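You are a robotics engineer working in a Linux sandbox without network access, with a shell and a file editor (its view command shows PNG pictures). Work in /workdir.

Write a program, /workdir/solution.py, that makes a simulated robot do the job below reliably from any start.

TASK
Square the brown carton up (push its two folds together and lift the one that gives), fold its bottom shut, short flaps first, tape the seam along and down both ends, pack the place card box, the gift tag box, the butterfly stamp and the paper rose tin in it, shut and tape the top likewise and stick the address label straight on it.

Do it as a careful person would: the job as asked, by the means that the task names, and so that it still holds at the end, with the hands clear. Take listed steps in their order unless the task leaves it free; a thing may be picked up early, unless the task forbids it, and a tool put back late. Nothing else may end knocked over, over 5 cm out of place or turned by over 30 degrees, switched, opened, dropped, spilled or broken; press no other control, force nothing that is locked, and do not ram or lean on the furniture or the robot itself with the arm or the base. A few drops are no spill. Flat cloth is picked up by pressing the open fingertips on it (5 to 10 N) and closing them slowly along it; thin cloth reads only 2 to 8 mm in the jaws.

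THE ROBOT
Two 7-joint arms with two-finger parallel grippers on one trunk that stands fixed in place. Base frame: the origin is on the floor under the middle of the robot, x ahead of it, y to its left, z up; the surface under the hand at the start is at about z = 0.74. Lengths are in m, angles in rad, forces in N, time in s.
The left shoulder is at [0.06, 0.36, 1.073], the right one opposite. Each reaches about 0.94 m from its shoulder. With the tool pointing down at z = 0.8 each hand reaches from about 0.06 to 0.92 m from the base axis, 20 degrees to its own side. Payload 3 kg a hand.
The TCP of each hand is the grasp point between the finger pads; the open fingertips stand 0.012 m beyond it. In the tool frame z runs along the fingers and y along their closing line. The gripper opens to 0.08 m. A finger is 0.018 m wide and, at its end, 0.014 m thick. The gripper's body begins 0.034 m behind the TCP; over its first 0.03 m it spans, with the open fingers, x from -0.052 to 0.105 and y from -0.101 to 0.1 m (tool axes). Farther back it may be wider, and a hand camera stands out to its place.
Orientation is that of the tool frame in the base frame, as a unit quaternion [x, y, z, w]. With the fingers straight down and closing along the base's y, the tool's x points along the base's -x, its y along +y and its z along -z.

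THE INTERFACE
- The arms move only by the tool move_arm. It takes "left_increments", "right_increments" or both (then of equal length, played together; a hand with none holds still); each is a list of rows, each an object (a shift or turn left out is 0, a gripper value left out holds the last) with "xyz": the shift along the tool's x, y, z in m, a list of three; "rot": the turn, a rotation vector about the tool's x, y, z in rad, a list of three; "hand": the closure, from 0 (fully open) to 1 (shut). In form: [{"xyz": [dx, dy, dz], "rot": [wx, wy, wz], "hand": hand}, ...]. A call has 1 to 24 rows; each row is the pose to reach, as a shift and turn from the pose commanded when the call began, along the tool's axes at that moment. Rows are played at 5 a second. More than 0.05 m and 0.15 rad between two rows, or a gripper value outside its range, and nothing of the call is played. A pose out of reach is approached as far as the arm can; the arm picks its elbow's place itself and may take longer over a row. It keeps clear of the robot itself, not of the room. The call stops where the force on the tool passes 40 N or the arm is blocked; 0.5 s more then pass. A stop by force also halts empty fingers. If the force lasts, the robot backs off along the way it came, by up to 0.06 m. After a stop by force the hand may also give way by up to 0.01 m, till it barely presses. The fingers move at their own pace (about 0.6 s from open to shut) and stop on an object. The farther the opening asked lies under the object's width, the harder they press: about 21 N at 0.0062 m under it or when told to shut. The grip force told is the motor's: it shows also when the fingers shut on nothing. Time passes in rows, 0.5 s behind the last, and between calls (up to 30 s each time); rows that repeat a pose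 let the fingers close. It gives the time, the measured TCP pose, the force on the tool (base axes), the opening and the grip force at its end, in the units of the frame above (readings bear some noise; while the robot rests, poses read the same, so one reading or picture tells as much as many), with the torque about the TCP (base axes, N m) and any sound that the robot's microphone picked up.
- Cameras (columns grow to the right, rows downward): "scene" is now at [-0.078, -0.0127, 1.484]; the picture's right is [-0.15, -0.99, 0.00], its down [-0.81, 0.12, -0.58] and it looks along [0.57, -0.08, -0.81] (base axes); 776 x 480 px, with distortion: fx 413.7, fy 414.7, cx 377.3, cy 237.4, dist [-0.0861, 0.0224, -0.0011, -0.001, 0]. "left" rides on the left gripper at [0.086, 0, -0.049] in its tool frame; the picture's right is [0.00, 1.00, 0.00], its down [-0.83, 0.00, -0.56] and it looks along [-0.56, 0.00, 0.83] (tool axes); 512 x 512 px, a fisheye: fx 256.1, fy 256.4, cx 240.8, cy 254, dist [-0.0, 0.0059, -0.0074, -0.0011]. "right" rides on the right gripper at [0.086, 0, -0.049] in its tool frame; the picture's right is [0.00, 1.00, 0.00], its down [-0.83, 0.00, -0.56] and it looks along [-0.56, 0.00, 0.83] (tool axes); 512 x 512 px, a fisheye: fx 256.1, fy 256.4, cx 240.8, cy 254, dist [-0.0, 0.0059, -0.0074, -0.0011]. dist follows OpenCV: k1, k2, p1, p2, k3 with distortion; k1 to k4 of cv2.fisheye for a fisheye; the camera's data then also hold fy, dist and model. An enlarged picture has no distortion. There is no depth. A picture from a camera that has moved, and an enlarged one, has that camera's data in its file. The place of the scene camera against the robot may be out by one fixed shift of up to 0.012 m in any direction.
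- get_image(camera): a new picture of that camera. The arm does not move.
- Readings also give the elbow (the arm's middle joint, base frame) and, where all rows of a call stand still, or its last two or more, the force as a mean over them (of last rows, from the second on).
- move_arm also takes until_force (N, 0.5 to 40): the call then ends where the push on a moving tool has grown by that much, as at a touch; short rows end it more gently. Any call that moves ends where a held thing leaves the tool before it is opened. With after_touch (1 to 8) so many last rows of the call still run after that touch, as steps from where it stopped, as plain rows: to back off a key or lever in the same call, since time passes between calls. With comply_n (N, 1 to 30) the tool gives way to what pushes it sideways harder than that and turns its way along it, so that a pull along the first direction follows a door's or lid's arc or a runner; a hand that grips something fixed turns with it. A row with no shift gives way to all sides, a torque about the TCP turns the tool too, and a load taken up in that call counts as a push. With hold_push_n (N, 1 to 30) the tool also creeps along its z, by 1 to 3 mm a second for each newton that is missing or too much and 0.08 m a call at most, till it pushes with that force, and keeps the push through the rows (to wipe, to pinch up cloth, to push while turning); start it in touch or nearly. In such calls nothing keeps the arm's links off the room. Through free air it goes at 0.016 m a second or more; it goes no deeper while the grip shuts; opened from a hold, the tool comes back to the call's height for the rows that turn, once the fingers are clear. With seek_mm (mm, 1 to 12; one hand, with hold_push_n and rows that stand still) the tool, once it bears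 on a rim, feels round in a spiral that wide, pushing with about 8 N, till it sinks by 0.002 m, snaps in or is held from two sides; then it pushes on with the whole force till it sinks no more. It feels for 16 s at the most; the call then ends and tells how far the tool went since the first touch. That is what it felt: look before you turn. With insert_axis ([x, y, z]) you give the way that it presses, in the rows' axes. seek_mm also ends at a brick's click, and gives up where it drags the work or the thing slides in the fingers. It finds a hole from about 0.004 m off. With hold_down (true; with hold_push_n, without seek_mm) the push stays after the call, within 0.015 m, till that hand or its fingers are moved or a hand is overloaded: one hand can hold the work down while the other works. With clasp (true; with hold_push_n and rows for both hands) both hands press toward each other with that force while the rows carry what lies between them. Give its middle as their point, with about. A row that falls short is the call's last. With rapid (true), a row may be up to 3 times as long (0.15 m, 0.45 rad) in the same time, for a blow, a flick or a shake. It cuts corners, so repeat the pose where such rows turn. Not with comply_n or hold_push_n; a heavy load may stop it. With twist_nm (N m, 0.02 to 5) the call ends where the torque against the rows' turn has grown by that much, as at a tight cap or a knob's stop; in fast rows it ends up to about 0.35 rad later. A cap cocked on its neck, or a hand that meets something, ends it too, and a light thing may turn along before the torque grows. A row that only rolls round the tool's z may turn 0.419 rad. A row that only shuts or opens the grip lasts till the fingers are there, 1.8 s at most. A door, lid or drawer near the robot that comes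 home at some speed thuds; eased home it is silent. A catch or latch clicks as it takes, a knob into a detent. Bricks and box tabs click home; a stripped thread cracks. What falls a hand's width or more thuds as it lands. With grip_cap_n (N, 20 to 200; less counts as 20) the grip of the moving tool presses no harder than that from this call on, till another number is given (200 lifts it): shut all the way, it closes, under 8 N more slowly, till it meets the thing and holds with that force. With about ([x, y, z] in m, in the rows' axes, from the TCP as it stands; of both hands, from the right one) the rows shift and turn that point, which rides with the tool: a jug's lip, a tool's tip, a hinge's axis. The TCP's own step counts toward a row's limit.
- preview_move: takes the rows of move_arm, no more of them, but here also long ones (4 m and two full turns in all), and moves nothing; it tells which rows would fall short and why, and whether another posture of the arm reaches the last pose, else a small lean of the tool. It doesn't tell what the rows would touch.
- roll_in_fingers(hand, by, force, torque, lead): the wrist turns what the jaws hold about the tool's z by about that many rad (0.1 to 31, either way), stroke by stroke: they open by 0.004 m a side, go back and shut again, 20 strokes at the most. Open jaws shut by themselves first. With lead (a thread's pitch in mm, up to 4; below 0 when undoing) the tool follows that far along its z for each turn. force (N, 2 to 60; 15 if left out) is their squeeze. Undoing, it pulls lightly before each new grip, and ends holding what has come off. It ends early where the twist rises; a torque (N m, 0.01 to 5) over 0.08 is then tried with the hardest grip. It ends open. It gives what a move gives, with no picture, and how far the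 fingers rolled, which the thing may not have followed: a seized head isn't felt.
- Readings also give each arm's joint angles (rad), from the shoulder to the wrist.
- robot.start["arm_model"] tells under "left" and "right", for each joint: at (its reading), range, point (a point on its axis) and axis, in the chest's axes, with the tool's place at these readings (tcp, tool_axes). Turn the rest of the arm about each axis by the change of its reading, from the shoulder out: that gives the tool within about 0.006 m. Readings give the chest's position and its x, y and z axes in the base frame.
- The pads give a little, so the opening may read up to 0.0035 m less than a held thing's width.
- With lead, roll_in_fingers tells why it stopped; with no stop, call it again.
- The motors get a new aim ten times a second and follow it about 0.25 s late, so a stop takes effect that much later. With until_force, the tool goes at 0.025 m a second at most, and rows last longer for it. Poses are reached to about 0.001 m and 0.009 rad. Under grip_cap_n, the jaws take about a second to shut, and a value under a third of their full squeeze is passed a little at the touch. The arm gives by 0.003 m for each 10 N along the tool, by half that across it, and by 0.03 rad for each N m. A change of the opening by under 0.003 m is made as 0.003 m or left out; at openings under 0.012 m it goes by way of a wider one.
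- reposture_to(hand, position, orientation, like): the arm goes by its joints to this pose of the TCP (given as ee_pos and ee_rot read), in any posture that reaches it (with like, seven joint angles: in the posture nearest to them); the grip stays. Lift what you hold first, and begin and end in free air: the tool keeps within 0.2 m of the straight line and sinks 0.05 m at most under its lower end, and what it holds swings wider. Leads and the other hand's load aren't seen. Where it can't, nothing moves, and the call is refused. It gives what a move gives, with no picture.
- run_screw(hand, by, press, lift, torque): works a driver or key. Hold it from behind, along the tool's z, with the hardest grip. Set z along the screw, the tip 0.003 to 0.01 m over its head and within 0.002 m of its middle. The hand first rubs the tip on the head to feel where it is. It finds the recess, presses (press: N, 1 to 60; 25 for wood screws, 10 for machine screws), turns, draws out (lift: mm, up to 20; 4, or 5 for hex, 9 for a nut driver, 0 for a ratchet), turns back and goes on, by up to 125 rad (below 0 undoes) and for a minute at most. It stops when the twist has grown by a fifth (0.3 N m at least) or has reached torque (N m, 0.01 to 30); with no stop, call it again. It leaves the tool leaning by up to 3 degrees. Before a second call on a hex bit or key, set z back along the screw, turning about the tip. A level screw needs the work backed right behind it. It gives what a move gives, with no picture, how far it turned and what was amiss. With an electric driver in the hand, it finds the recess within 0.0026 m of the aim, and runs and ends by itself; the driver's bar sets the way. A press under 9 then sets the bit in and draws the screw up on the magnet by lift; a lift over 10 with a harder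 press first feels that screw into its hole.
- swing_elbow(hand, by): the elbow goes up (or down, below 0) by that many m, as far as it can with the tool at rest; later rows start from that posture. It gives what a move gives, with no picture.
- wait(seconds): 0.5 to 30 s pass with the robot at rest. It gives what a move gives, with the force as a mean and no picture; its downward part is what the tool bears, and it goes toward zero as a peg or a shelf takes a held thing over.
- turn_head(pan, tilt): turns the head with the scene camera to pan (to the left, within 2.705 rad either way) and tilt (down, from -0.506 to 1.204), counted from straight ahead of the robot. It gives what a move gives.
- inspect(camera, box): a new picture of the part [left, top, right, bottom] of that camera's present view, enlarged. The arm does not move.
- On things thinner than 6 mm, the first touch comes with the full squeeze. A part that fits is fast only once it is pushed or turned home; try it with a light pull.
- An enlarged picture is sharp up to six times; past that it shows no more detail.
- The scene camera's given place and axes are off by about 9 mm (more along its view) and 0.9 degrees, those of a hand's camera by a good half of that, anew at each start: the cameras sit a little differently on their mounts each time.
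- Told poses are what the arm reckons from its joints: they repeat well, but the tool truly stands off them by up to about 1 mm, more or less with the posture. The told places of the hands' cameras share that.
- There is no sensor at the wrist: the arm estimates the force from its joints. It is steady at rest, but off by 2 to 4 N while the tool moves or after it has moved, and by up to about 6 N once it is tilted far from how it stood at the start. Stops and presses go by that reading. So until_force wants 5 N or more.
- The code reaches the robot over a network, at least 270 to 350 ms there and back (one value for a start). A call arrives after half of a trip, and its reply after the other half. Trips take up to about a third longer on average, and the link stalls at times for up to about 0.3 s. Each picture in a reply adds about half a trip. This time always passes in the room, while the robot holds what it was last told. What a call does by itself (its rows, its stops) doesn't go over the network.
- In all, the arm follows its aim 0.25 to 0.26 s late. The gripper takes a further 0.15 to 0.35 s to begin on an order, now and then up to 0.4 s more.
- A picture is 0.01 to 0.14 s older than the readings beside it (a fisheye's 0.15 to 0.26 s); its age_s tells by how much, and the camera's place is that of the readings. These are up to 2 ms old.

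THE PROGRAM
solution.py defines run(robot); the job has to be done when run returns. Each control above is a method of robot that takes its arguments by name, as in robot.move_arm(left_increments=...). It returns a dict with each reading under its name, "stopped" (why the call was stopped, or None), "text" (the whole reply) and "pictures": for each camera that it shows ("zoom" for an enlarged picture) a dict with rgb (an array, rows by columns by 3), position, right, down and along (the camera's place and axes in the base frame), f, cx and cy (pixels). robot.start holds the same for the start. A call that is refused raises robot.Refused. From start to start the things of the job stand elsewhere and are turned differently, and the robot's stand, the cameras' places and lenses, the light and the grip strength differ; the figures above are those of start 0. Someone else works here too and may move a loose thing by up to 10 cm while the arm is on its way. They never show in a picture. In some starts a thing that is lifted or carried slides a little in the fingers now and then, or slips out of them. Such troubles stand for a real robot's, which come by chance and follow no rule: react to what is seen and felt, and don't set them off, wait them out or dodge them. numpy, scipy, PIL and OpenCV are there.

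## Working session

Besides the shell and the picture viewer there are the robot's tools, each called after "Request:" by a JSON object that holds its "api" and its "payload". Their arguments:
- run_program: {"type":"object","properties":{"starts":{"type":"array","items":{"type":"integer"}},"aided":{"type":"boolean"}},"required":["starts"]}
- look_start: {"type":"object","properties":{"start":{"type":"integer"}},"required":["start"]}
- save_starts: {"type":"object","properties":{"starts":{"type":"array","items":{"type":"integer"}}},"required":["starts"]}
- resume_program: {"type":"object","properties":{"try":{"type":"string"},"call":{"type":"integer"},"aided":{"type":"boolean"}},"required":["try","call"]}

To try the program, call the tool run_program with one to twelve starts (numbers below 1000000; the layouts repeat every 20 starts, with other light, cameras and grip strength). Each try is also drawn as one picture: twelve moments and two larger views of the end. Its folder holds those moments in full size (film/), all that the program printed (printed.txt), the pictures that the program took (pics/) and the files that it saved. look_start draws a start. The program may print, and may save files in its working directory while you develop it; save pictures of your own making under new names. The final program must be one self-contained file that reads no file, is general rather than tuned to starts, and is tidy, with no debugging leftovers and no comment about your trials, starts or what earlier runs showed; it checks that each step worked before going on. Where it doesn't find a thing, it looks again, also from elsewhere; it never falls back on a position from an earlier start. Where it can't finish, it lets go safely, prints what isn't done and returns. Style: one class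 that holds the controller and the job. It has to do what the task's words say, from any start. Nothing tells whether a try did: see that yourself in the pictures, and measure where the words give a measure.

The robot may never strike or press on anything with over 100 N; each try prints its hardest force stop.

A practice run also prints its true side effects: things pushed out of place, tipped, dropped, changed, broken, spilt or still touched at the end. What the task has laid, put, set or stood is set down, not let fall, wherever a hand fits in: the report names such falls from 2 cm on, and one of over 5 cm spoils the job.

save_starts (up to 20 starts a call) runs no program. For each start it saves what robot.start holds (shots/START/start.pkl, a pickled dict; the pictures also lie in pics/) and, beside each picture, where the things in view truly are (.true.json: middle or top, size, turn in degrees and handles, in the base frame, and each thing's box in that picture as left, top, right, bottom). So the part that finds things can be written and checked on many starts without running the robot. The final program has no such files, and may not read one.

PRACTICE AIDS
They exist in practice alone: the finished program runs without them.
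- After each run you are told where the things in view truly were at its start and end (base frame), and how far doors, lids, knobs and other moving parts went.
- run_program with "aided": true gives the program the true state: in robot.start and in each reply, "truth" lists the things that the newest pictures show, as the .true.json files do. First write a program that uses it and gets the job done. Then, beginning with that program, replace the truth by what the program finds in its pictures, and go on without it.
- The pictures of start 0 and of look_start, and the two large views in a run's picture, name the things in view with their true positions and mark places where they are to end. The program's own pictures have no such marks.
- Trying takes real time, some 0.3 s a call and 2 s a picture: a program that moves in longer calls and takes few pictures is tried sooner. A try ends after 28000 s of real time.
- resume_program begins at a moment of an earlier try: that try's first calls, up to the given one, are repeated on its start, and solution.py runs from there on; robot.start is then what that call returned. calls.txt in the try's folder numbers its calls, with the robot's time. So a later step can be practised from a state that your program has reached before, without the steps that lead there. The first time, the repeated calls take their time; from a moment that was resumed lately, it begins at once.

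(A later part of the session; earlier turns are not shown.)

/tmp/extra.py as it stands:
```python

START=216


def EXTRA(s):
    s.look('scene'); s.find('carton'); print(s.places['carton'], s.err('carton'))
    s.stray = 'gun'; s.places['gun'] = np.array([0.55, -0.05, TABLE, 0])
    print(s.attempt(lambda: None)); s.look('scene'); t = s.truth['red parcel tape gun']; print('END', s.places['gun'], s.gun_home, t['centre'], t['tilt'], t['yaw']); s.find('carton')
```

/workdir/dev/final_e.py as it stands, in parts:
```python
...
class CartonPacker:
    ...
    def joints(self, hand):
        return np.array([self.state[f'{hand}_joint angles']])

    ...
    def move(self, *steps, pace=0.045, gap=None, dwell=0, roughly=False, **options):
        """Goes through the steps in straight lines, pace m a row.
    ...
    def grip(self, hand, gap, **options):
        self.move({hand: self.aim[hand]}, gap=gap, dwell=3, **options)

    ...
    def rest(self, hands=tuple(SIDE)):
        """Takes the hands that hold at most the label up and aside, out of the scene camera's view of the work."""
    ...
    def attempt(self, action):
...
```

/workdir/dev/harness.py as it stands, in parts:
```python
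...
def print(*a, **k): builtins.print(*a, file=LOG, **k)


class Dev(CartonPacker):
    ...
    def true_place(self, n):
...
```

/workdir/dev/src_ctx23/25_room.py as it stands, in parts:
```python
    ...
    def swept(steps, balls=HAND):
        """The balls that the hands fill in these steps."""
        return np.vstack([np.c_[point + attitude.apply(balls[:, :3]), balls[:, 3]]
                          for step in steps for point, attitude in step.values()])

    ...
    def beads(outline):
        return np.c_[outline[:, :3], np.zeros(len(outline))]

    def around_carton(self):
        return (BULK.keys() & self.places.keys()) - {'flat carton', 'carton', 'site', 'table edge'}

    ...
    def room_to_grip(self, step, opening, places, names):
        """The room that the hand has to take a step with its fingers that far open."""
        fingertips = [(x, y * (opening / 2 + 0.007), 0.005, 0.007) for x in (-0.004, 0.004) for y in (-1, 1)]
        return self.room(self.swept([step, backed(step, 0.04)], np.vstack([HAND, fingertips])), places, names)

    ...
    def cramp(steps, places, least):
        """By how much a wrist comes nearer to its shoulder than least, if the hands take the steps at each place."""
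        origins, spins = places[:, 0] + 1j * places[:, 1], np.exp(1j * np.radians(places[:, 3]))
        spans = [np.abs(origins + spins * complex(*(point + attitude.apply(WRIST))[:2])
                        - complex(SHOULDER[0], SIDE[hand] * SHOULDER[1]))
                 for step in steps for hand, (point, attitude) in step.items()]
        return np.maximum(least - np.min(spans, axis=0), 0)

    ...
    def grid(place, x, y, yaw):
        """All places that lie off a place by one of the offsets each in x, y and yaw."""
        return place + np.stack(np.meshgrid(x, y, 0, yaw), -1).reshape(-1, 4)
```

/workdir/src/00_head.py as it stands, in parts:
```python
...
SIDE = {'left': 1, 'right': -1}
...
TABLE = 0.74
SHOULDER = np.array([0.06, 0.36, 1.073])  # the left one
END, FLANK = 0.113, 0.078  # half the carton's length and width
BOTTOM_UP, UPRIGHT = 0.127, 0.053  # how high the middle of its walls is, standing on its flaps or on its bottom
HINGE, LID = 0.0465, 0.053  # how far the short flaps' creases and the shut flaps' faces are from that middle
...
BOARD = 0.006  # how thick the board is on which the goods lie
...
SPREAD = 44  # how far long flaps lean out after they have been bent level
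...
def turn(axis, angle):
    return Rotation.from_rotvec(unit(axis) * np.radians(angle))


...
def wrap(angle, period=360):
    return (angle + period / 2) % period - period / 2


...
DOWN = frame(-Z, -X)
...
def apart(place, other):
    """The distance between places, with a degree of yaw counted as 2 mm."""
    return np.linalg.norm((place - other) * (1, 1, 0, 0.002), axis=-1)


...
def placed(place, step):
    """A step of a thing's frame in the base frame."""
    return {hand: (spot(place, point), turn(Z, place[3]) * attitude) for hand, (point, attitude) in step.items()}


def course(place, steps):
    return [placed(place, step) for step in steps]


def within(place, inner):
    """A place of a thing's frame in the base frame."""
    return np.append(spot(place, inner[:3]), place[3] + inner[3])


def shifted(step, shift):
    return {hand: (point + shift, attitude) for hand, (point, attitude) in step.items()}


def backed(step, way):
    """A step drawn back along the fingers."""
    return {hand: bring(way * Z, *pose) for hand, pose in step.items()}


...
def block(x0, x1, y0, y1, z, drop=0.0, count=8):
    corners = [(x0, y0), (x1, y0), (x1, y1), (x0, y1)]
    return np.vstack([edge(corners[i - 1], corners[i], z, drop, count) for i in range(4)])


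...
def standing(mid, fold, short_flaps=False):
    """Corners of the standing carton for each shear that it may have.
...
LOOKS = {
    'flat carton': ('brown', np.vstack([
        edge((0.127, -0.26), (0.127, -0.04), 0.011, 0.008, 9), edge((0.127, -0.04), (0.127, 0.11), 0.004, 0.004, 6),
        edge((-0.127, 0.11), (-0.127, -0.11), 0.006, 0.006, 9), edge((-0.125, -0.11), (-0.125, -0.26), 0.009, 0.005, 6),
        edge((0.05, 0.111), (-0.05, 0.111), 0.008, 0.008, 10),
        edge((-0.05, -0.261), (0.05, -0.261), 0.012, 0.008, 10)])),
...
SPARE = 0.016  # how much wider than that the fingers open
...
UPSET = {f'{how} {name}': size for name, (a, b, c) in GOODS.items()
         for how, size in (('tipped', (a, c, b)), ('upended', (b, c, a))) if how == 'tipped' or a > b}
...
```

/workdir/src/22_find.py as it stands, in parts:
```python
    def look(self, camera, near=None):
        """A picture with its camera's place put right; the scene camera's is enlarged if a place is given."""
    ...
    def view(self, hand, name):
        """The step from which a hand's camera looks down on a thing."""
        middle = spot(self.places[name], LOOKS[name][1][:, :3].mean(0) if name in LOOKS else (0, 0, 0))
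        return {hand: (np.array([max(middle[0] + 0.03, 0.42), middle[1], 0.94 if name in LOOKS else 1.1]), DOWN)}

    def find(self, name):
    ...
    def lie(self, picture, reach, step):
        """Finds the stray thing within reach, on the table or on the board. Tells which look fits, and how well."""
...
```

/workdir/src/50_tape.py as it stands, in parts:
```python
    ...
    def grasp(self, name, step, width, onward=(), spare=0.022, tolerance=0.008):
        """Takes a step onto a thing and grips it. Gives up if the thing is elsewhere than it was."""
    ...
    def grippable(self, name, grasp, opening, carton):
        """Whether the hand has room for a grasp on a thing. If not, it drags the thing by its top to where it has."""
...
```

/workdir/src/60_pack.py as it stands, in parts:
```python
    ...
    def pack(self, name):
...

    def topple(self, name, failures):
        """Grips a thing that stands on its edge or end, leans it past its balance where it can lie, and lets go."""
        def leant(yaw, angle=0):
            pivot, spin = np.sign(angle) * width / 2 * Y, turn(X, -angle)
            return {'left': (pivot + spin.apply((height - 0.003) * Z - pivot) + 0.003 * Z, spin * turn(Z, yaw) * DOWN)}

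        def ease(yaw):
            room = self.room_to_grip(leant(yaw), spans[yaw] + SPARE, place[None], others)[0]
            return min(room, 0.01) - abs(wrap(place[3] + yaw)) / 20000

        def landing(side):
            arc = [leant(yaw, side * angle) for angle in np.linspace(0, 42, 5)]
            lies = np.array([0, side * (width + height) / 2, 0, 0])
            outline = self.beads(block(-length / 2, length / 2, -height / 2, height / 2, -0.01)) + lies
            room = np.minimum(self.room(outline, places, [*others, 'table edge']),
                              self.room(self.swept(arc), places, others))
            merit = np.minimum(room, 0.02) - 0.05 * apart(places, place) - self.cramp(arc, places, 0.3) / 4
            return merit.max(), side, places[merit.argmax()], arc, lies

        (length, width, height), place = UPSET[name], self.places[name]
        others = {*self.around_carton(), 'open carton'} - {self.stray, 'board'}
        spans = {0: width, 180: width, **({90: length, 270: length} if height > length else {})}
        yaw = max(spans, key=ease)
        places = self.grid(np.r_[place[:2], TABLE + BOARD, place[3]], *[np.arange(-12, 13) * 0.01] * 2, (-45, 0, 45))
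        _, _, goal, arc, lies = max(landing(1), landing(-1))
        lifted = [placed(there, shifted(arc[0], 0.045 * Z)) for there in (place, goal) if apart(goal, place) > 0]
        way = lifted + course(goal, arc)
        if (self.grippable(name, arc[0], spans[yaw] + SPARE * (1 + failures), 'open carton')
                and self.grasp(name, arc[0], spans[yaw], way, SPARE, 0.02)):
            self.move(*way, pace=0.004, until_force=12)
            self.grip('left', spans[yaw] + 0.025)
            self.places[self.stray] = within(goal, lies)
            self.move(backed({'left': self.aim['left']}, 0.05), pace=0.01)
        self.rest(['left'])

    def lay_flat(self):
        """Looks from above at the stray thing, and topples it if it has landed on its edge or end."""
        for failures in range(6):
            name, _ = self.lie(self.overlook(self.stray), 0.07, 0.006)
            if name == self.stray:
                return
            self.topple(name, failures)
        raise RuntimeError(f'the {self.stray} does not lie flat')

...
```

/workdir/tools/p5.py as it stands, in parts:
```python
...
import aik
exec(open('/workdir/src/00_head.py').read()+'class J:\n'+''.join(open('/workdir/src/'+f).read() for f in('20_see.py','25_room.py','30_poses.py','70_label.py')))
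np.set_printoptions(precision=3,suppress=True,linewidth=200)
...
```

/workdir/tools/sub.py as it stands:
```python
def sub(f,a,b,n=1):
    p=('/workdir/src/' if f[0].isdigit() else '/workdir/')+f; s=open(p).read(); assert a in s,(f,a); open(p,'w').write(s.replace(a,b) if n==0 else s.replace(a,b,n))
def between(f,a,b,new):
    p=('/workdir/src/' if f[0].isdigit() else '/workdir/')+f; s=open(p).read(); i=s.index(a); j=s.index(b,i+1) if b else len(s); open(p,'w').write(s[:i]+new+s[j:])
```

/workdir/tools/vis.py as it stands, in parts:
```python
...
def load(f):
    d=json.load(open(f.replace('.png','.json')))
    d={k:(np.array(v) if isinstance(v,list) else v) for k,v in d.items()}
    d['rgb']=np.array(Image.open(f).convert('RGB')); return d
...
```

View /tmp/m.png

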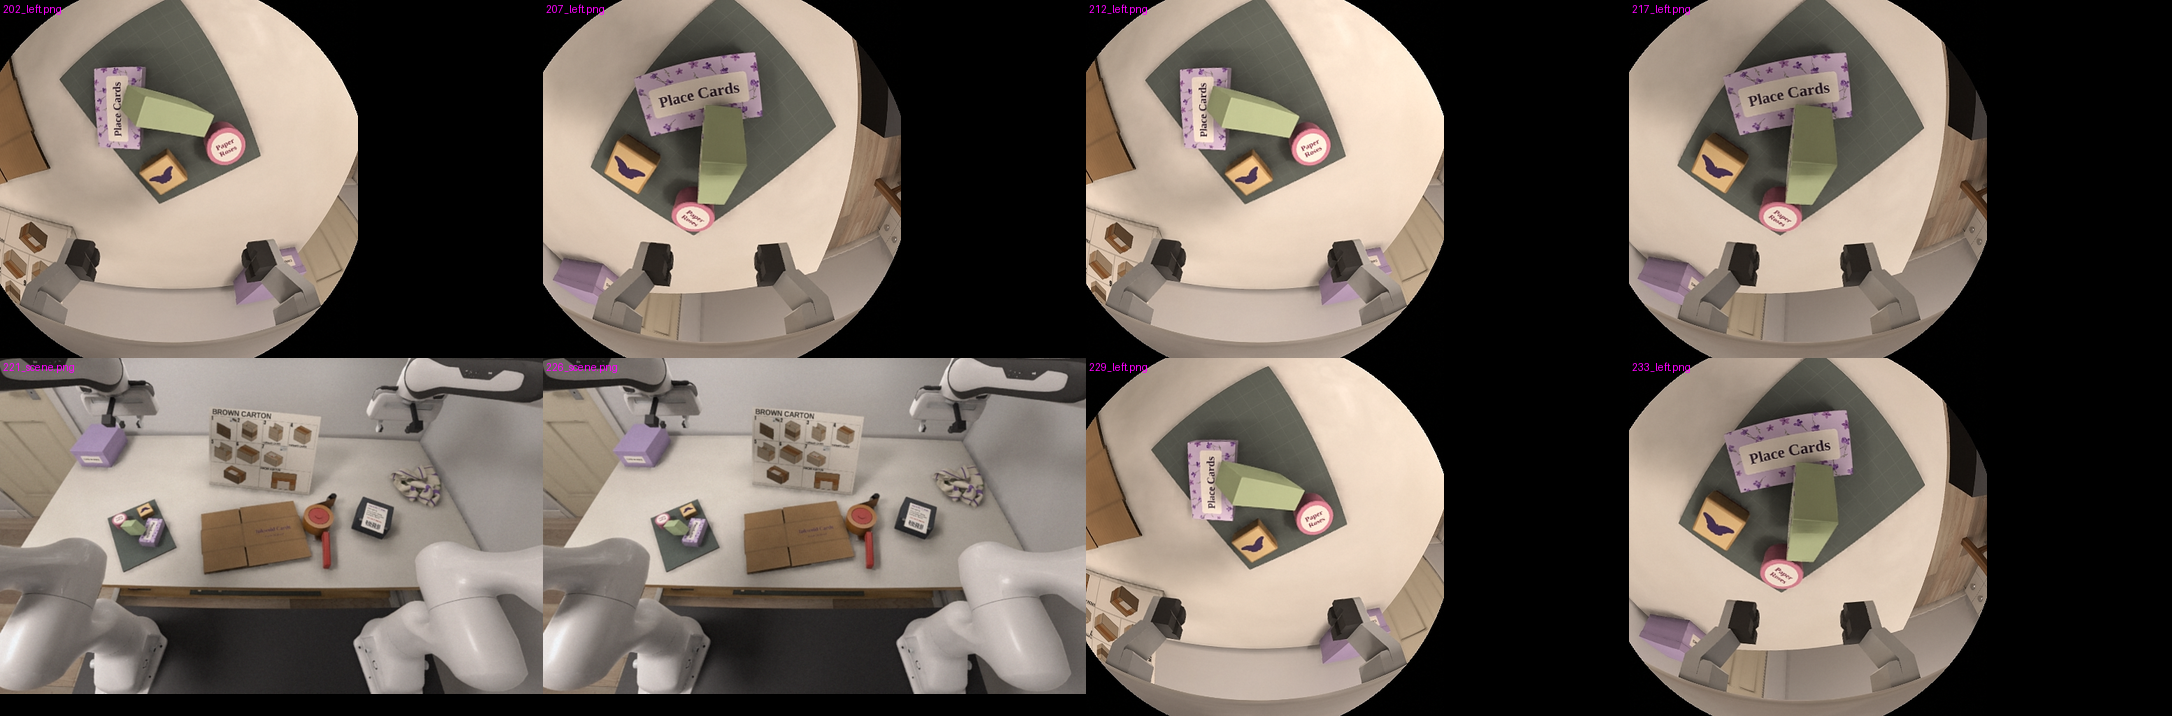

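```bash
cd /workdir; python3 - <<'E'
exec(open('/workdir/tools/sub.py').read())
between('60_pack.py',"    def topple(self, name, failures):","    def lay_flat(",'''    def topple(self, name, failures):
        """Grips a thing that stands on its edge or end, leans it past its balance where it can lie, and lets go."""
        def leant(yaw, pitch, angle=0):
            pivot, spin = np.sign(angle) * width / 2 * Y, turn(X, -angle)
            point = pivot + spin.apply((height - 0.003) * Z - pivot) + 0.003 * Z
            return {'left': (point, spin * turn(Z, yaw) * DOWN * turn(Y, pitch))}

        def ease(yaw, pitch):
            room = min(self.room_to_grip(leant(yaw, pitch), spans[yaw] + SPARE, place[None], others)[0], 0.01)
            turning = abs(wrap(place[3] + yaw + 15)) + 2 * abs(pitch)
            return room - turning / 20000 - self.cramp([leant(yaw, pitch)], place[None], 0.36)[0] / 4, yaw, pitch

        def landing(side):
            arc = [leant(yaw, pitch, side * angle) for angle in np.linspace(0, 42, 5)]
            lies = np.array([0, side * (width + height) / 2, 0, 0])
            outline = self.beads(block(-length / 2, length / 2, -height / 2, height / 2, -0.01)) + lies
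            room = np.minimum(self.room(outline, places, [*others, 'table edge']),
                              self.room(self.swept(arc), places, others))
            merit = np.minimum(room, 0.02) - 0.05 * apart(places, place) - self.cramp(arc, places, 0.34) / 4
            return merit.max(), side, places[merit.argmax()], arc, lies

        (length, width, height), place = UPSET[name], self.places[name]
        others = {*self.around_carton(), 'open carton'} - {self.stray, 'board'}
        spans = {0: width, 180: width, **({90: length, 270: length} if height > length else {})}
        _, yaw, pitch = max(ease(yaw, pitch) for yaw in spans for pitch in (-25, 0, 25))
        places = self.grid(np.r_[place[:2], TABLE + BOARD, place[3]], *[np.arange(-12, 13) * 0.01] * 2, (-45, 0, 45))
        _, _, goal, arc, lies = max(landing(1), landing(-1))
        lifted = [placed(there, shifted(arc[0], 0.045 * Z)) for there in (place, goal) if apart(goal, place) > 0]
        way = lifted + course(goal, arc)
        if (self.grippable(name, arc[0], spans[yaw] + SPARE * (1 + failures), 'open carton')
                and any(self.grasp(name, arc[0], spans[yaw], way, SPARE, 0.02) and apart(self.places[name], place) < 9
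                        for _ in range(1 + failures % 2))):
            self.move(*way, pace=0.004, until_force=12)
            self.grip('left', spans[yaw] + 0.025)
            self.places[self.stray] = within(goal, lies)
            self.move(backed({'left': self.aim['left']}, 0.05), pace=0.01)
        self.rest(['left'])

'''.replace(''' and apart(self.places[name], place) < 9
                        for _ in range(1 + failures % 2))):''',''' for _ in range(1 + failures % 2))):'''))
sub('25_room.py','''"""By how much a wrist comes nearer to its shoulder than least, if the hands take the steps at each place."""''','''"""By how much a wrist comes nearer to its shoulder than least, or too far, in the steps at each place."""''')
sub('25_room.py',"return np.maximum(least - np.min(spans, axis=0), 0)","return np.maximum(least - np.min(spans, axis=0), 0) + np.maximum(np.max(spans, axis=0) - REACH, 0)")
sub('00_head.py',"# the left one\n","# the left one\nREACH = 0.74  # how far from above that a wrist can go and still rise and sink\n")
sub('22_find.py',"""        return {hand: (np.array([max(middle[0] + 0.03, 0.42), middle[1], 0.94 if name in LOOKS else 1.1]), DOWN)}
""","""        foot, height = SHOULDER * (1, SIDE[hand], 0), 0.94 if name in LOOKS else 1.1
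        out = np.array([max(middle[0] + 0.03, 0.42), middle[1], 0]) - foot
        return {hand: (foot + out * min(1, REACH / np.linalg.norm(out)) + height * Z, DOWN)}
""")
sub('00_head.py',"# how far from above that a wrist can go and still rise and sink","# how far a wrist can go from its shoulder, seen from above, and still rise and sink")
E
grep -n "range(1 + fail" src/60_pack.py; awk 'length>120' src/*.py; grep -n "cramp(" src/*.py | cut -c1-170
```

```text
105:                and any(self.grasp(name, arc[0], spans[yaw], way, SPARE, 0.02) for _ in range(1 + failures % 2))):
src/25_room.py:60:    def cramp(steps, places, least):
src/40_carton.py:44:                  + self.cramp([shifted(self.clasp(STAND_UP, 0, 0.03), -0.08 * Y)], places, 0.36) / 4)
src/40_carton.py:53:        cramp = self.cramp([self.at_gun(*GUN_HELD)], self.places['gun'][None], GUN_SPAN)
src/40_carton.py:166:                  + (self.cramp(turning, places, 0.35) + self.cramp(steps, places, 0.25)) / 4)
src/40_carton.py:212:                  + self.cramp(steps, places, 0.3) / 4)
src/50_tape.py:43:        goal = self.roomiest(places, room, 0.1 * way + self.cramp([grasp], places, 0.3) / 4)
src/50_tape.py:58:            return room - np.hypot(yaw / 4, tilt) / 8000 - self.cramp([step], ends, 0.28).max() / 4, yaw, tilt
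src/50_tape.py:79:        strain = 0.05 * way + self.cramp(steps, places, GUN_SPAN) / 4
src/50_tape.py:184:            merit = sum(min(self.room(self.swept([end]), there, things)[0], 0.01) - self.cramp([end], there, 0.3)[0]
src/60_pack.py:85:            return room - turning / 20000 - self.cramp([leant(yaw, pitch)], place[None], 0.36)[0] / 4, yaw, pitch
src/60_pack.py:93:            merit = np.minimum(room, 0.02) - 0.05 * apart(places, place) - self.cramp(arc, places, 0.34) / 4
```

```bash
cd /workdir; cat tools/kgun.py | head -50; (time python3 tools/kgun.py > /tmp/after2.txt) 2>&1 | grep real; diff /tmp/after.txt /tmp/after2.txt && echo same; python3 tools/build.py 0 1 -x dev/x50.py
```

```text
__name__='x'; exec(open('/workdir/tools/ksim.py').read())
from multiprocessing import Pool
class G(K):
    def prepare(s,h,pose,steps,**k):
        s.ls=[]; s.jump=0; CartonPacker.prepare(s,h,pose,steps,**k); a=s.ls[0]; q=np.array([s.state[h+'_joint angles']])
        b=s.strain(h,q,s.aim[h],[{h:pose},*steps])[0]
        if h=='right' and s.where() in('sight','stroke','carry'): s.out.append('%s %.1f>%.1f [%.1f %.1f %.1f]'%(s.where()[:2],a,b,*q[0,:3]))
def one(a):
    k,stage,mid=a
    fs=[f for f in sorted(glob.glob('/workdir/runs/1*_start*/state_%d.pkl'%stage)) if int(f.split('start')[-1].split('/')[0])%20==k]
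    s=start(k); s.__class__=G; d=pickle.load(open(fs[-1],'rb'))[0]; s.places=d['places']; s.shapes=d['shapes']; s.gun_left=s.places['gun']; s.wall=d['wall']; s.out=[]; s.width=HANDLE
    s.places['carton']=s.places['site']; s.held={'left':'flaps'}; s.stroke(mid+LID); s.put_gun_down()
    return '%2d %2d '%(k,stage)+' | '.join(s.out)
L=[int(a) for a in sys.argv[1:] if a.isdigit()] or range(20)
for k in L:
    for st,mid in((4,BOTTOM_UP),(12,UPRIGHT)): print(one((k,st,mid)),flush=True)
real	1m1.440s
same
```

Request:
{"api": "run_program", "payload": {"starts": [358,236,304,249], "aided": true}}

```text
start 358: the program ran to its end; ended at 390 s after 225 calls; force stops 0; side effects: oc cards was dropped, not set down; oc stamp was dropped, not set down; oc tin was dropped, not set down; place card box was let fall 13 cm into its place; butterfly stamp was let fall 10 cm into its place; paper rose tin was let fall 13 cm into its place; picture: runs/149_start358/film.png
truly, at the start (base frame, m): brown carton middle [0.452, 0.01, 0.742], turned -79.0 degrees; place card box middle [0.463, 0.24, 0.762], turned 148.0 degrees; brown carton inside top [0.408, 0.001, 0.818], turned -79.0 degrees; gift tag box middle [0.381, 0.287, 0.76], turned 148.0 degrees; butterfly stamp middle [0.533, 0.352, 0.759], turned 153.0 degrees; paper rose tin middle [0.453, 0.402, 0.762], turned 148.0 degrees; address label middle [0.501, -0.527, 0.815], turned -70.0 degrees; brown carton back wall middle [0.48, -0.137, 0.751], turned to 178.0 degrees (shut 90.0, open 0.0); brown carton back top flap middle [0.567, -0.12, 0.751], turned to 0.0 degrees (shut 90.0, open 0.0); brown carton left wall middle [0.445, 0.044, 0.748], turned to 2.0 degrees (shut 90.0, open 0.0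); brown carton back bottom flap middle [0.393, -0.154, 0.751], turned to 0.0 degrees (shut 90.0, open 0.0); brown carton front top flap middle [0.539, 0.027, 0.742], turned to 0.0 degrees (shut 90.0, open 0.0); brown carton left top flap middle [0.528, 0.06, 0.748], turned to 0.0 degrees (shut 90.0, open 0.0); brown carton front bottom flap middle [0.364, -0.007, 0.742], turned to 0.0 degrees (shut 90.0, open 0.0); brown carton left bottom flap middle [0.362, 0.028, 0.748], turned to 0.0 degrees (shut 90.0, open 0.0); red parcel tape gun middle [0.487, -0.323, 0.769], turned 6.0 degrees
truly, at the end (base frame, m): brown carton middle [0.452, 0.01, 0.742], turned -79.0 degrees; place card box middle [0.525, 0.252, 0.762], turned 140.0 degrees; brown carton inside top [0.408, 0.001, 0.818], turned -79.0 degrees; gift tag box middle [0.359, 0.386, 0.758], turned -61.0 degrees; butterfly stamp middle [0.534, 0.366, 0.759], turned 118.0 degrees; paper rose tin middle [0.436, 0.334, 0.762], turned 158.0 degrees; address label middle [0.501, -0.527, 0.815], turned -70.0 degrees; label feeder middle [0.526, -0.518, 0.777], turned -70.0 degrees; red parcel tape gun middle [0.487, -0.323, 0.769], turned 6.0 degrees; order board middle [0.456, 0.318, 0.743], turned 148.0 degrees; brown carton right top flap middle [0.57, -0.156, 0.744], turned to -0.0 degrees (shut 90.0, open 0.0); brown carton right wall middle [0.487, -0.172, 0.744], turned to 2.0 degrees (shut 90.0, open 0.0); brown carton back top flap middle [0.567, -0.12, 0.751], turned to 0.0 degrees (shut 90.0, open 0.0); brown carton back wall middle [0.48, -0.137, 0.751], turned to 178.0 degrees (shut 90.0, open 0.0); brown carton right bottom flap middle [0.403, -0.188, 0.744], turned to -0.0 degrees (shut 90.0,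 open 0.0)
truly, parts that move: brown carton back wall turns from 90 (shut) to 0 (open) degrees: 178 at the start, 178 to 178 on the way, 178 at the end; brown carton back top flap turns from 90 (shut) to 0 (open) degrees: 0 at the start, 0 to 0 on the way, 0 at the end; brown carton left wall turns from 90 (shut) to 0 (open) degrees: 2 at the start, 2 to 2 on the way, 2 at the end; brown carton back bottom flap turns from 90 (shut) to 0 (open) degrees: 0 at the start, 0 to 0 on the way, 0 at the end; brown carton front top flap turns from 90 (shut) to 0 (open) degrees: 0 at the start, 0 to 0 on the way, 0 at the end; brown carton left top flap turns from 90 (shut) to 0 (open) degrees: 0 at the start, 0 to 0 on the way, 0 at the end; brown carton front bottom flap turns from 90 (shut) to 0 (open) degrees: 0 at the start, 0 to 0 on the way, 0 at the end; brown carton left bottom flap turns from 90 (shut) to 0 (open) degrees: 0 at the start, 0 to 0 on the way, 0 at the end

start 236: the program ran to its end; ended at 213 s after 120 calls; force stops 0; side effects: oc cards was dropped, not set down; oc tags was dropped, not set down; place card box was let fall 6 cm into its place; gift tag box was let fall 14 cm into its place; picture: runs/149_start236/film.png
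truly, at the start (base frame, m): brown carton middle [0.51, 0.17, 0.742], turned -90.0 degrees; place card box middle [0.686, 0.567, 0.762], turned -45.0 degrees; brown carton inside top [0.465, 0.17, 0.818], turned -90.0 degrees; gift tag box middle [0.755, 0.503, 0.76], turned -45.0 degrees; butterfly stamp middle [0.593, 0.473, 0.759], turned -40.0 degrees; paper rose tin middle [0.66, 0.407, 0.762], turned -45.0 degrees; address label middle [0.544, -0.335, 0.815], turned -90.0 degrees; brown carton back wall middle [0.51, 0.02, 0.751], turned to 178.0 degrees (shut 90.0, open 0.0); brown carton back bottom flap middle [0.421, 0.02, 0.751], turned to 0.0 degrees (shut 90.0, open 0.0); brown carton right bottom flap middle [0.425, -0.015, 0.744], turned to -0.0 degrees (shut 90.0, open 0.0); brown carton back top flap middle [0.599, 0.02, 0.751], turned to 0.0 degrees (shut 90.0, open 0.0); brown carton front bottom flap middle [0.421, 0.17, 0.742], turned to 0.0 degrees (shut 90.0, open 0.0); brown carton left wall middle [0.51, 0.205, 0.748], turned to 2.0 degrees (shut 90.0, open 0.0); brown carton left bottom flap middle [0.425, 0.205, 0.748], turned to 0.0 degrees (shut 90.0, open 0.0); brown carton front top flap middle [0.599, 0.17, 0.742], turned to 0.0 degrees (shut 90.0, open 0.0); brown carton left top flap middle [0.595, 0.205, 0.748], turned to 0.0 degrees (shut 90.0, open 0.0)
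truly, at the end (base frame, m): brown carton middle [0.51, 0.17, 0.742], turned -90.0 degrees; place card box middle [0.667, 0.54, 0.762], turned -41.0 degrees; brown carton inside top [0.465, 0.17, 0.818], turned -90.0 degrees; gift tag box middle [0.718, 0.465, 0.76], turned -45.0 degrees; butterfly stamp middle [0.593, 0.473, 0.759], turned -40.0 degrees; paper rose tin middle [0.66, 0.407, 0.762], turned -45.0 degrees; address label middle [0.544, -0.335, 0.815], turned -90.0 degrees; label feeder middle [0.57, -0.335, 0.777], turned -90.0 degrees; order board middle [0.676, 0.49, 0.743], turned -45.0 degrees; red parcel tape gun middle [0.53, -0.19, 0.769], turned 0.0 degrees; brown carton left top flap middle [0.595, 0.205, 0.748], turned to 0.0 degrees (shut 90.0, open 0.0); brown carton left wall middle [0.51, 0.205, 0.748], turned to 2.0 degrees (shut 90.0, open 0.0); brown carton front top flap middle [0.599, 0.17, 0.742], turned to 0.0 degrees (shut 90.0, open 0.0); brown carton left bottom flap middle [0.425, 0.205, 0.748], turned to 0.0 degrees (shut 90.0, open 0.0); tea towel middle [0.795, -0.636, 0.756], its own corners [[0.77, -0.563, 0.741], [0.667, -0.659, 0.741], [0.912, -0.689, 0.744], [0.843, -0.521, 0.742]], 28% lying open; brown carton front bottom flap middle [0.421, 0.17, 0.742], turned to 0.0 degrees (shut 90.0, open 0.0)
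truly, parts that move: brown carton back wall turns from 90 (shut) to 0 (open) degrees: 178 at the start, 178 to 178 on the way, 178 at the end; brown carton back bottom flap turns from 90 (shut) to 0 (open) degrees: 0 at the start, 0 to 0 on the way, 0 at the end; brown carton right bottom flap turns from 90 (shut) to 0 (open) degrees: -0 at the start, -0 to -0 on the way, -0 at the end; brown carton back top flap turns from 90 (shut) to 0 (open) degrees: 0 at the start, 0 to 0 on the way, 0 at the end; brown carton front bottom flap turns from 90 (shut) to 0 (open) degrees: 0 at the start, 0 to 0 on the way, 0 at the end; brown carton left wall turns from 90 (shut) to 0 (open) degrees: 2 at the start, 2 to 2 on the way, 2 at the end; brown carton left bottom flap turns from 90 (shut) to 0 (open) degrees: 0 at the start, 0 to 0 on the way, 0 at the end; brown carton front top flap turns from 90 (shut) to 0 (open) degrees: 0 at the start, 0 to 0 on the way, 0 at the end

start 304: the program ran to its end; ended at 337 s after 188 calls; force stops 0; side effects: oc cards was dropped, not set down; oc tags was dropped, not set down; oc stamp was dropped, not set down; oc tin was dropped, not set down; place card box was let fall 15 cm into its place; gift tag box was let fall 12 cm into its place; picture: runs/149_start304/film.png
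truly, at the start (base frame, m): brown carton middle [0.508, 0.091, 0.742], turned -71.0 degrees; place card box middle [0.56, 0.461, 0.762], turned 29.0 degrees; brown carton inside top [0.465, 0.077, 0.818], turned -71.0 degrees; gift tag box middle [0.641, 0.509, 0.76], turned 29.0 degrees; butterfly stamp middle [0.623, 0.346, 0.759], turned 34.0 degrees; paper rose tin middle [0.706, 0.391, 0.762], turned 29.0 degrees; address label middle [0.627, -0.475, 0.815], turned -59.0 degrees; brown carton back top flap middle [0.64, -0.022, 0.751], turned to 0.0 degrees (shut 90.0, open 0.0); brown carton back wall middle [0.556, -0.05, 0.751], turned to 178.0 degrees (shut 90.0, open 0.0); carton leaflet middle [0.896, -0.073, 0.873], turned -79.0 degrees; brown carton front top flap middle [0.592, 0.12, 0.742], turned to 0.0 degrees (shut 90.0, open 0.0); brown carton left top flap middle [0.577, 0.152, 0.748], turned to 0.0 degrees (shut 90.0, open 0.0); brown carton back bottom flap middle [0.472, -0.079, 0.751], turned to 0.0 degrees (shut 90.0, open 0.0); brown carton left wall middle [0.496, 0.125, 0.748], turned to 2.0 degrees (shut 90.0, open 0.0); red parcel tape gun middle [0.582, -0.285, 0.769], turned 5.0 degrees; brown carton front bottom flap middle [0.424, 0.063, 0.742], turned to 0.0 degrees (shut 90.0, open 0.0)
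truly, at the end (base frame, m): brown carton middle [0.508, 0.091, 0.742], turned -71.0 degrees; place card box middle [0.519, 0.566, 0.759], turned -5.0 degrees; brown carton inside top [0.465, 0.077, 0.818], turned -71.0 degrees; gift tag box middle [0.63, 0.503, 0.76], turned 62.0 degrees; butterfly stamp middle [0.619, 0.352, 0.759], turned 12.0 degrees; paper rose tin middle [0.688, 0.291, 0.759], turned -70.0 degrees; address label middle [0.627, -0.475, 0.815], turned -59.0 degrees; label feeder middle [0.649, -0.462, 0.777], turned -59.0 degrees; red parcel tape gun middle [0.582, -0.285, 0.769], turned 5.0 degrees; order board middle [0.631, 0.43, 0.743], turned 29.0 degrees; brown carton left top flap middle [0.577, 0.152, 0.748], turned to 0.0 degrees (shut 90.0, open 0.0); brown carton front top flap middle [0.592, 0.12, 0.742], turned to 0.0 degrees (shut 90.0, open 0.0); brown carton left wall middle [0.496, 0.125, 0.748], turned to 2.0 degrees (shut 90.0, open 0.0)
truly, parts that move: brown carton back top flap turns from 90 (shut) to 0 (open) degrees: 0 at the start, 0 to 0 on the way, 0 at the end; brown carton back wall turns from 90 (shut) to 0 (open) degrees: 178 at the start, 178 to 178 on the way, 178 at the end; brown carton front top flap turns from 90 (shut) to 0 (open) degrees: 0 at the start, 0 to 0 on the way, 0 at the end; brown carton left top flap turns from 90 (shut) to 0 (open) degrees: 0 at the start, 0 to 0 on the way, 0 at the end; brown carton back bottom flap turns from 90 (shut) to 0 (open) degrees: 0 at the start, 0 to 0 on the way, 0 at the end; brown carton left wall turns from 90 (shut) to 0 (open) degrees: 2 at the start, 2 to 2 on the way, 2 at the end; brown carton front bottom flap turns from 90 (shut) to 0 (open) degrees: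 0 at the start, 0 to 0 on the way, 0 at the end; brown carton left bottom flap turns from 90 (shut) to 0 (open) degrees: 0 at the start, 0 to 0 on the way, 0 at the end

start 249: the program ran to its end; ended at 306 s after 156 calls; force stops 0; side effects: oc cards was dropped, not set down; oc tags was dropped, not set down; place card box was let fall 14 cm into its place; gift tag box was let fall 13 cm into its place; picture: runs/149_start249/film.png
truly, at the start (base frame, m): brown carton middle [0.539, 0.087, 0.742], turned -99.0 degrees; place card box middle [0.575, 0.316, 0.762], turned 173.0 degrees; brown carton inside top [0.495, 0.094, 0.818], turned -99.0 degrees; gift tag box middle [0.481, 0.324, 0.76], turned 173.0 degrees; butterfly stamp middle [0.591, 0.447, 0.759], turned 178.0 degrees; paper rose tin middle [0.497, 0.458, 0.762], turned 173.0 degrees; address label middle [0.521, -0.459, 0.815], turned -68.0 degrees; brown carton back wall middle [0.515, -0.061, 0.751], turned to 178.0 degrees (shut 90.0, open 0.0); brown carton back bottom flap middle [0.427, -0.047, 0.751], turned to 0.0 degrees (shut 90.0, open 0.0); order board middle [0.536, 0.383, 0.743], turned 173.0 degrees; brown carton back top flap middle [0.603, -0.075, 0.751], turned to 0.0 degrees (shut 90.0, open 0.0); brown carton front bottom flap middle [0.451, 0.101, 0.742], turned to 0.0 degrees (shut 90.0, open 0.0); brown carton left wall middle [0.545, 0.121, 0.748], turned to 2.0 degrees (shut 90.0, open 0.0); brown carton left bottom flap middle [0.461, 0.135, 0.748], turned to 0.0 degrees (shut 90.0, open 0.0); red parcel tape gun middle [0.536, -0.279, 0.769], turned 3.0 degrees; brown carton front top flap middle [0.627, 0.073, 0.742], turned to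 0.0 degrees (shut 90.0, open 0.0)
truly, at the end (base frame, m): place card box middle [0.674, 0.356, 0.759], turned -144.0 degrees; brown carton inside top [0.495, 0.094, 0.818], turned -99.0 degrees; gift tag box middle [0.4, 0.394, 0.757], turned -155.0 degrees; butterfly stamp middle [0.591, 0.447, 0.759], turned 178.0 degrees; paper rose tin middle [0.497, 0.458, 0.762], turned 173.0 degrees; address label middle [0.521, -0.459, 0.815], turned -68.0 degrees; order board middle [0.536, 0.383, 0.743], turned 173.0 degrees; label feeder middle [0.545, -0.449, 0.777], turned -68.0 degrees; brown carton left wall middle [0.545, 0.121, 0.748], turned to 2.0 degrees (shut 90.0, open 0.0); red parcel tape gun middle [0.536, -0.279, 0.769], turned 3.0 degrees; brown carton left bottom flap middle [0.461, 0.135, 0.748], turned to 0.0 degrees (shut 90.0, open 0.0); brown carton left top flap middle [0.629, 0.108, 0.748], turned to 0.0 degrees (shut 90.0, open 0.0); brown carton front bottom flap middle [0.451, 0.101, 0.742], turned to 0.0 degrees (shut 90.0, open 0.0); brown carton front top flap middle [0.627, 0.073, 0.742], turned to 0.0 degrees (shut 90.0, open 0.0); carton leaflet middle [0.795, 0.107, 0.873], turned -99.0 degrees; brown carton right top flap middle [0.593, -0.109, 0.744], turned to -0.0 degrees (shut 90.0, open 0.0)
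truly, parts that move: brown carton back wall turns from 90 (shut) to 0 (open) degrees: 178 at the start, 178 to 178 on the way, 178 at the end; brown carton back bottom flap turns from 90 (shut) to 0 (open) degrees: 0 at the start, 0 to 0 on the way, 0 at the end; brown carton back top flap turns from 90 (shut) to 0 (open) degrees: 0 at the start, 0 to 0 on the way, 0 at the end; brown carton front bottom flap turns from 90 (shut) to 0 (open) degrees: 0 at the start, 0 to 0 on the way, 0 at the end; brown carton left wall turns from 90 (shut) to 0 (open) degrees: 2 at the start, 2 to 2 on the way, 2 at the end; brown carton left bottom flap turns from 90 (shut) to 0 (open) degrees: 0 at the start, 0 to 0 on the way, 0 at the end; brown carton front top flap turns from 90 (shut) to 0 (open) degrees: 0 at the start, 0 to 0 on the way, 0 at the end; brown carton left top flap turns from 90 (shut) to 0 (open) degrees: 0 at the start, 0 to 0 on the way, 0 at the end
```

```bash
cd /workdir; for d in runs/149_*; do echo "#### $d"; grep -v "STRAIN\|INHAND\|PEAK\|^TROUBLE left\|^TROUBLE right\|repose\|LIE\| see \|  TO " $d/log.txt | cut -c1-150 | head -30; done
```

```text
#### runs/149_start236
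== 1 find the things: call 20 t 33   wall -0.78
DROP place card box upend [0.679, 0.56, 0.796] tilt 90 yaw -43.0 [0.746, 0.846]
  TOPPLE upended place card box 0 [  0.678   0.559   0.746 -42.709] #41
  #50 STOP stopped in row 12 (left hand): the force on the tool changed by as much as was asked; the commanded pose now lies on the ['lay_flat', 't2',
  TOPPLE upended place card box 1 [  0.705   0.586   0.746 -40.573] #57
  END True [0.667, 0.54, 0.762] tilt 0 place  -1.1 -3.1 1.1 z 0.746
DROP gift tag box upend [0.718, 0.465, 0.76] tilt 0 yaw -45.0 [0.746, 0.774]
TROUBLE at call 96 t 179 ['find_stray:735']
Trouble: the gift tag box is not to be seen.
TROUBLE at call 104 t 191 ['find_stray:735']
Trouble: the gift tag box is not to be seen.
TROUBLE at call 112 t 202 ['find_stray:735']
Trouble: the gift tag box is not to be seen.
  END False [0.718, 0.465, 0.76] tilt 0 gift t 31.1 32.2 -45.0 z 0.740
#### runs/149_start249
== 1 find the things: call 19 t 31   wall -0.88
DROP place card box upend [0.574, 0.323, 0.796] tilt 90 yaw 174.0 [0.746, 0.846]
  TOPPLE upended place card box 0 [ 0.574  0.322  0.746 -4.745] #39
  END True [0.66, 0.378, 0.756] tilt 0 place  -1.3 -0.3 -0.5 z 0.740
DROP gift tag box upend [0.482, 0.325, 0.788] tilt 90 yaw 174.0 [0.746, 0.831]
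  TOPPLE upended gift tag box 0 [ 0.482  0.324  0.746 -5.253] #79
  END True [0.423, 0.378, 0.758] tilt 8 gift t -2.5 -1.9 -0.2 z 0.740
DROP place card box tip [0.674, 0.356, 0.759] tilt 3 yaw -144.0 [0.74, 0.779]
  END True [0.674, 0.356, 0.759] tilt 3 place  0.2 -2.4 0.7 z 0.740
DROP gift tag box tip [0.4, 0.394, 0.757] tilt 4 yaw -155.0 [0.74, 0.774]
  END True [0.4, 0.394, 0.757] tilt 4 gift t 0.5 -2.5 0.9 z 0.740
  #155 STOP stopped in row 5 (left hand): the held thing left the tool; the commanded pose is now the measured one ['EXTRA', 'take', 'shift', 'move']
FAILED at call 155 RuntimeError('the butterfly stamp slipped out of the left hand') ['EXTRA:2079', 'take:1647', 'shift:399', 'move:370', 'check_loads:
left [0.589 0.446 0.808] [-0.3 -0.6 -0.3] [-0.99  0.93  0.97  1.85 -0.79  1.33  0.34]
right [ 0.6   -0.399  1.08 ] [ 0.   0.  -1.1] [-1.61  0.49  1.7   2.05 -0.52  1.21  0.3 ]
#### runs/149_start304
== 1 find the things: call 20 t 32   wall -0.88
DROP place card box upend [0.566, 0.455, 0.796] tilt 90 yaw 29.0 [0.746, 0.846]
  TOPPLE upended place card box 0 [ 0.567  0.456  0.746 29.896] #39
  END True [0.533, 0.516, 0.762] tilt 180 place  -0.1 -0.0 0.4 z 0.746
  #64 STOP stopped in row 4 (left hand): the held thing left the tool; the commanded pose is now the measured one ['<module>', 'run', 'EXTRA', 'move']
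DROP gift tag box upend [0.65, 0.499, 0.76] tilt 0 yaw 30.0 [0.746, 0.774]
  END True [0.65, 0.499, 0.76] tilt 0 gift t -0.1 0.4 -0.1 z 0.746
DROP place card box tip [0.519, 0.566, 0.759] tilt 177 yaw -5.0 [0.74, 0.779]
  END True [0.519, 0.566, 0.759] tilt 177 place  0.8 -2.0 0.3 z 0.740
DROP gift tag box tip [0.615, 0.471, 0.771] tilt 90 yaw 166.0 [0.746, 0.796]
  TOPPLE tipped gift tag box 0 [  0.614   0.472   0.746 -27.752] #125
  END True [0.63, 0.503, 0.76] tilt 0 gift t -0.9 -0.6 0.7 z 0.746
DROP butterfly stamp tip [0.619, 0.352, 0.759] tilt 0 yaw 12.0 [0.746, 0.772]
  END True [0.619, 0.352, 0.759] tilt 0 butter -0.2 0.5 -0.7 z 0.746
DROP paper rose tin tip [0.688, 0.291, 0.759] tilt 172 yaw -70.0 [0.739, 0.78]
  END True [0.688, 0.291, 0.759] tilt 172 paper  -0.2 -0.2 0.0 z 0.740
#### runs/149_start358
== 1 find the things: call 19 t 30   wall -0.92
DROP place card box upend [0.467, 0.246, 0.796] tilt 90 yaw 148.0 [0.746, 0.846]
  TOPPLE upended place card box 0 [  0.468   0.247   0.746 -30.845] #40
  END True [0.53, 0.261, 0.762] tilt 0 place  -0.1 0.5 -0.1 z 0.746
  #64 STOP stopped in row 6 (left hand): the force on the tool changed by as much as was asked; the commanded pose now lies on the  ['<genexpr>', 'gra
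  #68 MOVED gift tag box [43.5 -2.4 -1.9] err gift t -0.2 -0.3 0.8 ['EXTRA', '<genexpr>', 'grasp', 'sight']
DROP gift tag box upend [0.418, 0.326, 0.76] tilt 0 yaw 145.0 [0.746, 0.774]
  END True [0.418, 0.326, 0.76] tilt 0 gift t 1.0 -0.3 0.6 z 0.746
DROP place card box tip [0.525, 0.252, 0.762] tilt 0 yaw 140.0 [0.746, 0.778]
  END True [0.525, 0.252, 0.762] tilt 0 place  0.3 -1.7 1.2 z 0.746
DROP gift tag box tip [0.387, 0.36, 0.771] tilt 90 yaw -6.0 [0.746, 0.796]
  TOPPLE tipped gift tag box 0 [ 0.389  0.358  0.746 32.322] #141
  END True [0.359, 0.386, 0.758] tilt 175 gift t 0.4 0.1 -1.3 z 0.740
DROP butterfly stamp tip [0.534, 0.366, 0.759] tilt 0 yaw 118.0 [0.746, 0.772]
  END True [0.534, 0.366, 0.759] tilt 0 butter 0.6 0.1 0.3 z 0.746
DROP paper rose tin tip [0.432, 0.371, 0.771] tilt 85 yaw 179.0 [0.737, 0.806]
  TOPPLE tipped paper rose tin 0 [ 0.426  0.373  0.746 -2.236] #205
  END True [0.436, 0.334, 0.762] tilt 180 paper  -0.4 0.1 0.0 z 0.746
```

```bash
cd /workdir; grep "LIE\|  TO \|STRAIN" runs/149_start236/log.txt | cut -c1-120; python3 - <<'E'
import pickle,numpy as np
np.set_printoptions(precision=3,suppress=True)
J=pickle.load(open('/workdir/runs/149_start236/joints.pkl','rb'))[0]
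for j in J:
    if 47<=j['n']<=53 and j['control']=='move_arm': print(j['n'],len(j['k'].get('left_increments',[])),j['before']['left'][1],j['after']['left'][1],j['after']['left'][4],np.round(j['after']['left'][0],2),(j['stopped'] or '')[:30])
E
```

```text
  LIE upended place card box [0.62 0.61 0.83]
  LIE upended place card box [0.52 0.41 0.88]
  TO [  0.663   0.54    0.746 -42.709]
  LIE upended place card box [0.43 0.38 0.93]
  TO [  0.663   0.536   0.746 -40.573]
  LIE place card box [0.89 0.35 0.68]
  #84 STRAIN EXTRA left 9.00 -> 11.23 (best 9.00) [-0.1  0.4 -0.1  2.  -1.   0.4 -1.6]
  LIE gift tag box [0.28 0.26 0.31]
  LIE gift tag box [0.37 0.34 0.29]
  LIE gift tag box [0.29 0.28 0.32]
  LIE gift tag box [0.35 0.32 0.32]
  LIE tipped gift tag box [0.27 0.28 0.31]
  LIE gift tag box [0.4  0.35 0.27]
48 4 [0.676 0.561 0.846] [0.676 0.56  0.846] [ 1.5 -1.4  1.4] [-1.22  1.04  1.1   1.76 -1.06  1.07 -0.48] 
49 24 [0.676 0.561 0.846] [0.708 0.588 0.887] [ 0.5 -1.9 -0.5] [-1.16  1.04  1.11  1.58 -1.    1.18 -0.57] 
50 24 [0.708 0.589 0.887] [0.708 0.588 0.855] [-0.1 -0.6  1.9] [-1.15  1.09  1.08  1.58 -1.04  1.14 -0.56] stopped in row 12 (left hand):
51 4 [0.708 0.588 0.855] [0.708 0.588 0.854] [ 0.4 -1.1  1.5] [-1.15  1.09  1.08  1.58 -1.04  1.13 -0.56] 
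52 5 [0.708 0.588 0.855] [0.708 0.588 0.904] [ 1.3 -1.4 -0.5] [-1.17  1.01  1.13  1.58 -0.97  1.19 -0.58] 
53 6 [0.708 0.588 0.905] [0.708 0.588 1.079] [-0.1 -0.9 -0.9] [-1.18  0.86  1.3   1.4  -0.82  1.48 -0.66] 
```

```bash
cd /workdir; cat > dev/x51.py <<'E'

def EXTRA(s):
    s.held = {}; s.stray = 'place card box'; s.opened = True
    s.look('scene')
    s.places['carton'] = np.array([0.422, 0.006, 0.74, -15.0]); s.places['site'] = s.places['carton'].copy()
    s.places.pop('flat carton'); s.places['gun'] = s.true_place('gun'); s.places['gun'][2] = TABLE
    s.shapes = standing(UPRIGHT, -SPREAD, True); s.places['place card box'] = np.array([0.47, 0.23, TABLE, 0])
    Dev.calls = 297
    topple = s.topple; lie = s.lie
    def t2(name, failures): print('  TOPPLE', name, failures, s.places[name], '#%d' % Dev.calls); topple(name, failures); print('  TO', s.places[s.stray])
    def l2(*a):
        s.scores = []; r = lie(*a); print('  LIE', r[0], np.round(s.scores, 2)); return r
    s.topple, s.lie = t2, l2
    print(s.attempt(lambda: s.pack('place card box')))
    s.look('scene'); print(s.truth['place card box'])
E
grep -n "def spread_flaps" -A22 src/40_carton.py | grep shapes; python3 tools/build.py 1 1 -r 146_start358 -s 1 -x dev/x51.py
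```

```text
resume 146_start358 call 20
```

```bash
cd /workdir; grep -n "shapes" src/40_carton.py src/60_pack.py; grep -n "def fetch" -A24 src/40_carton.py
```

```text
src/40_carton.py:9:        aloft = max([1.05] + [TABLE + corners[:, 2].max() + 0.11 for corners in self.shapes])
src/40_carton.py:143:    def leave(self, place, shapes, doubt=0.014):
src/40_carton.py:144:        """Takes the hands away and looks whether the carton has the place and one of the shapes that it should."""
src/40_carton.py:146:        self.places['carton'], self.shapes = place, shapes
src/40_carton.py:169:    def roll_over(self, hold, goal, shapes, angle=90, lift=0.025):
src/40_carton.py:187:        self.leave(goal, shapes)
src/40_carton.py:195:            self.roll_over(hold, site, self.shapes, 0, 0)
src/40_carton.py:237:        self.leave(site + (0, 0, 0, onward), self.shapes, 0)
src/40_carton.py:271:            self.shapes = standing(mid, -spread)
189:    def fetch(self, mid):
190-        """Slides the standing carton back if it has been moved off its site and the hands have room at its ends."""
191-        hold, place, site = ((0, 0, -mid, 0), (0, HINGE), 0), self.places['carton'], self.places['site']
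192-        room = self.room(self.swept([self.clasp(hold, 0, 0.02)]), np.array([place, site]), self.around_carton())
193-        if apart(place, site) > (0.01 if self.jams else 0.025) and room.min() > 0:
194-            self.rest()
195-            self.roll_over(hold, site, self.shapes, 0, 0)
196-
197-    def stand_up(self):
198-        gun = self.places['gun']
199-        self.places['gun'] = self.gun_stand([self.at_gun(*GUN_HELD)])
200-        self.places['site'] = self.station(BOTTOM_UP, self.clasp(STAND_UP, 90, 0.015), self.clasp(LAY_DOWN, 0, 0.015))
201-        self.places['gun'] = gun
202-        self.roll_over(STAND_UP, self.places['site'], standing(BOTTOM_UP, 0, True))
203-
204-    def lay_down(self):
205-        places = self.grid(self.places['carton'], np.arange(-8, 13) * 0.01, np.arange(-8, 9) * 0.01,
206-                           np.arange(-2, 7) * 5)
207-        steps = [self.clasp(LAY_DOWN, 90, 0.015), self.clasp(SET_UPRIGHT, 0, 0.015)]
208-        room = np.min([self.room(self.swept(steps), places, self.around_carton()),
209-                       self.room(self.beads(block(-0.127, 0.053, -END, END, 0)), places, self.around_carton()),
210-                       self.room(self.beads(block(-0.06, 0.053, -END, END, 0)), places, ['table edge'])], axis=0)
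211-        strain = (0.06 * np.linalg.norm((places - (0.55, 0.05, TABLE, -5)) * (1, 0.5, 0, 0.003), axis=1)
212-                  + self.cramp(steps, places, 0.3) / 4)
213-        self.roll_over(LAY_DOWN, self.roomiest(places, room, strain), lying(LID, 87.5, 90))
```

```bash
cd /workdir; grep -n "def spread_flaps" -A22 src/40_carton.py | grep "leave\|standing"
```

```text
287-        self.leave(place, standing(UPRIGHT, -SPREAD, True))
```

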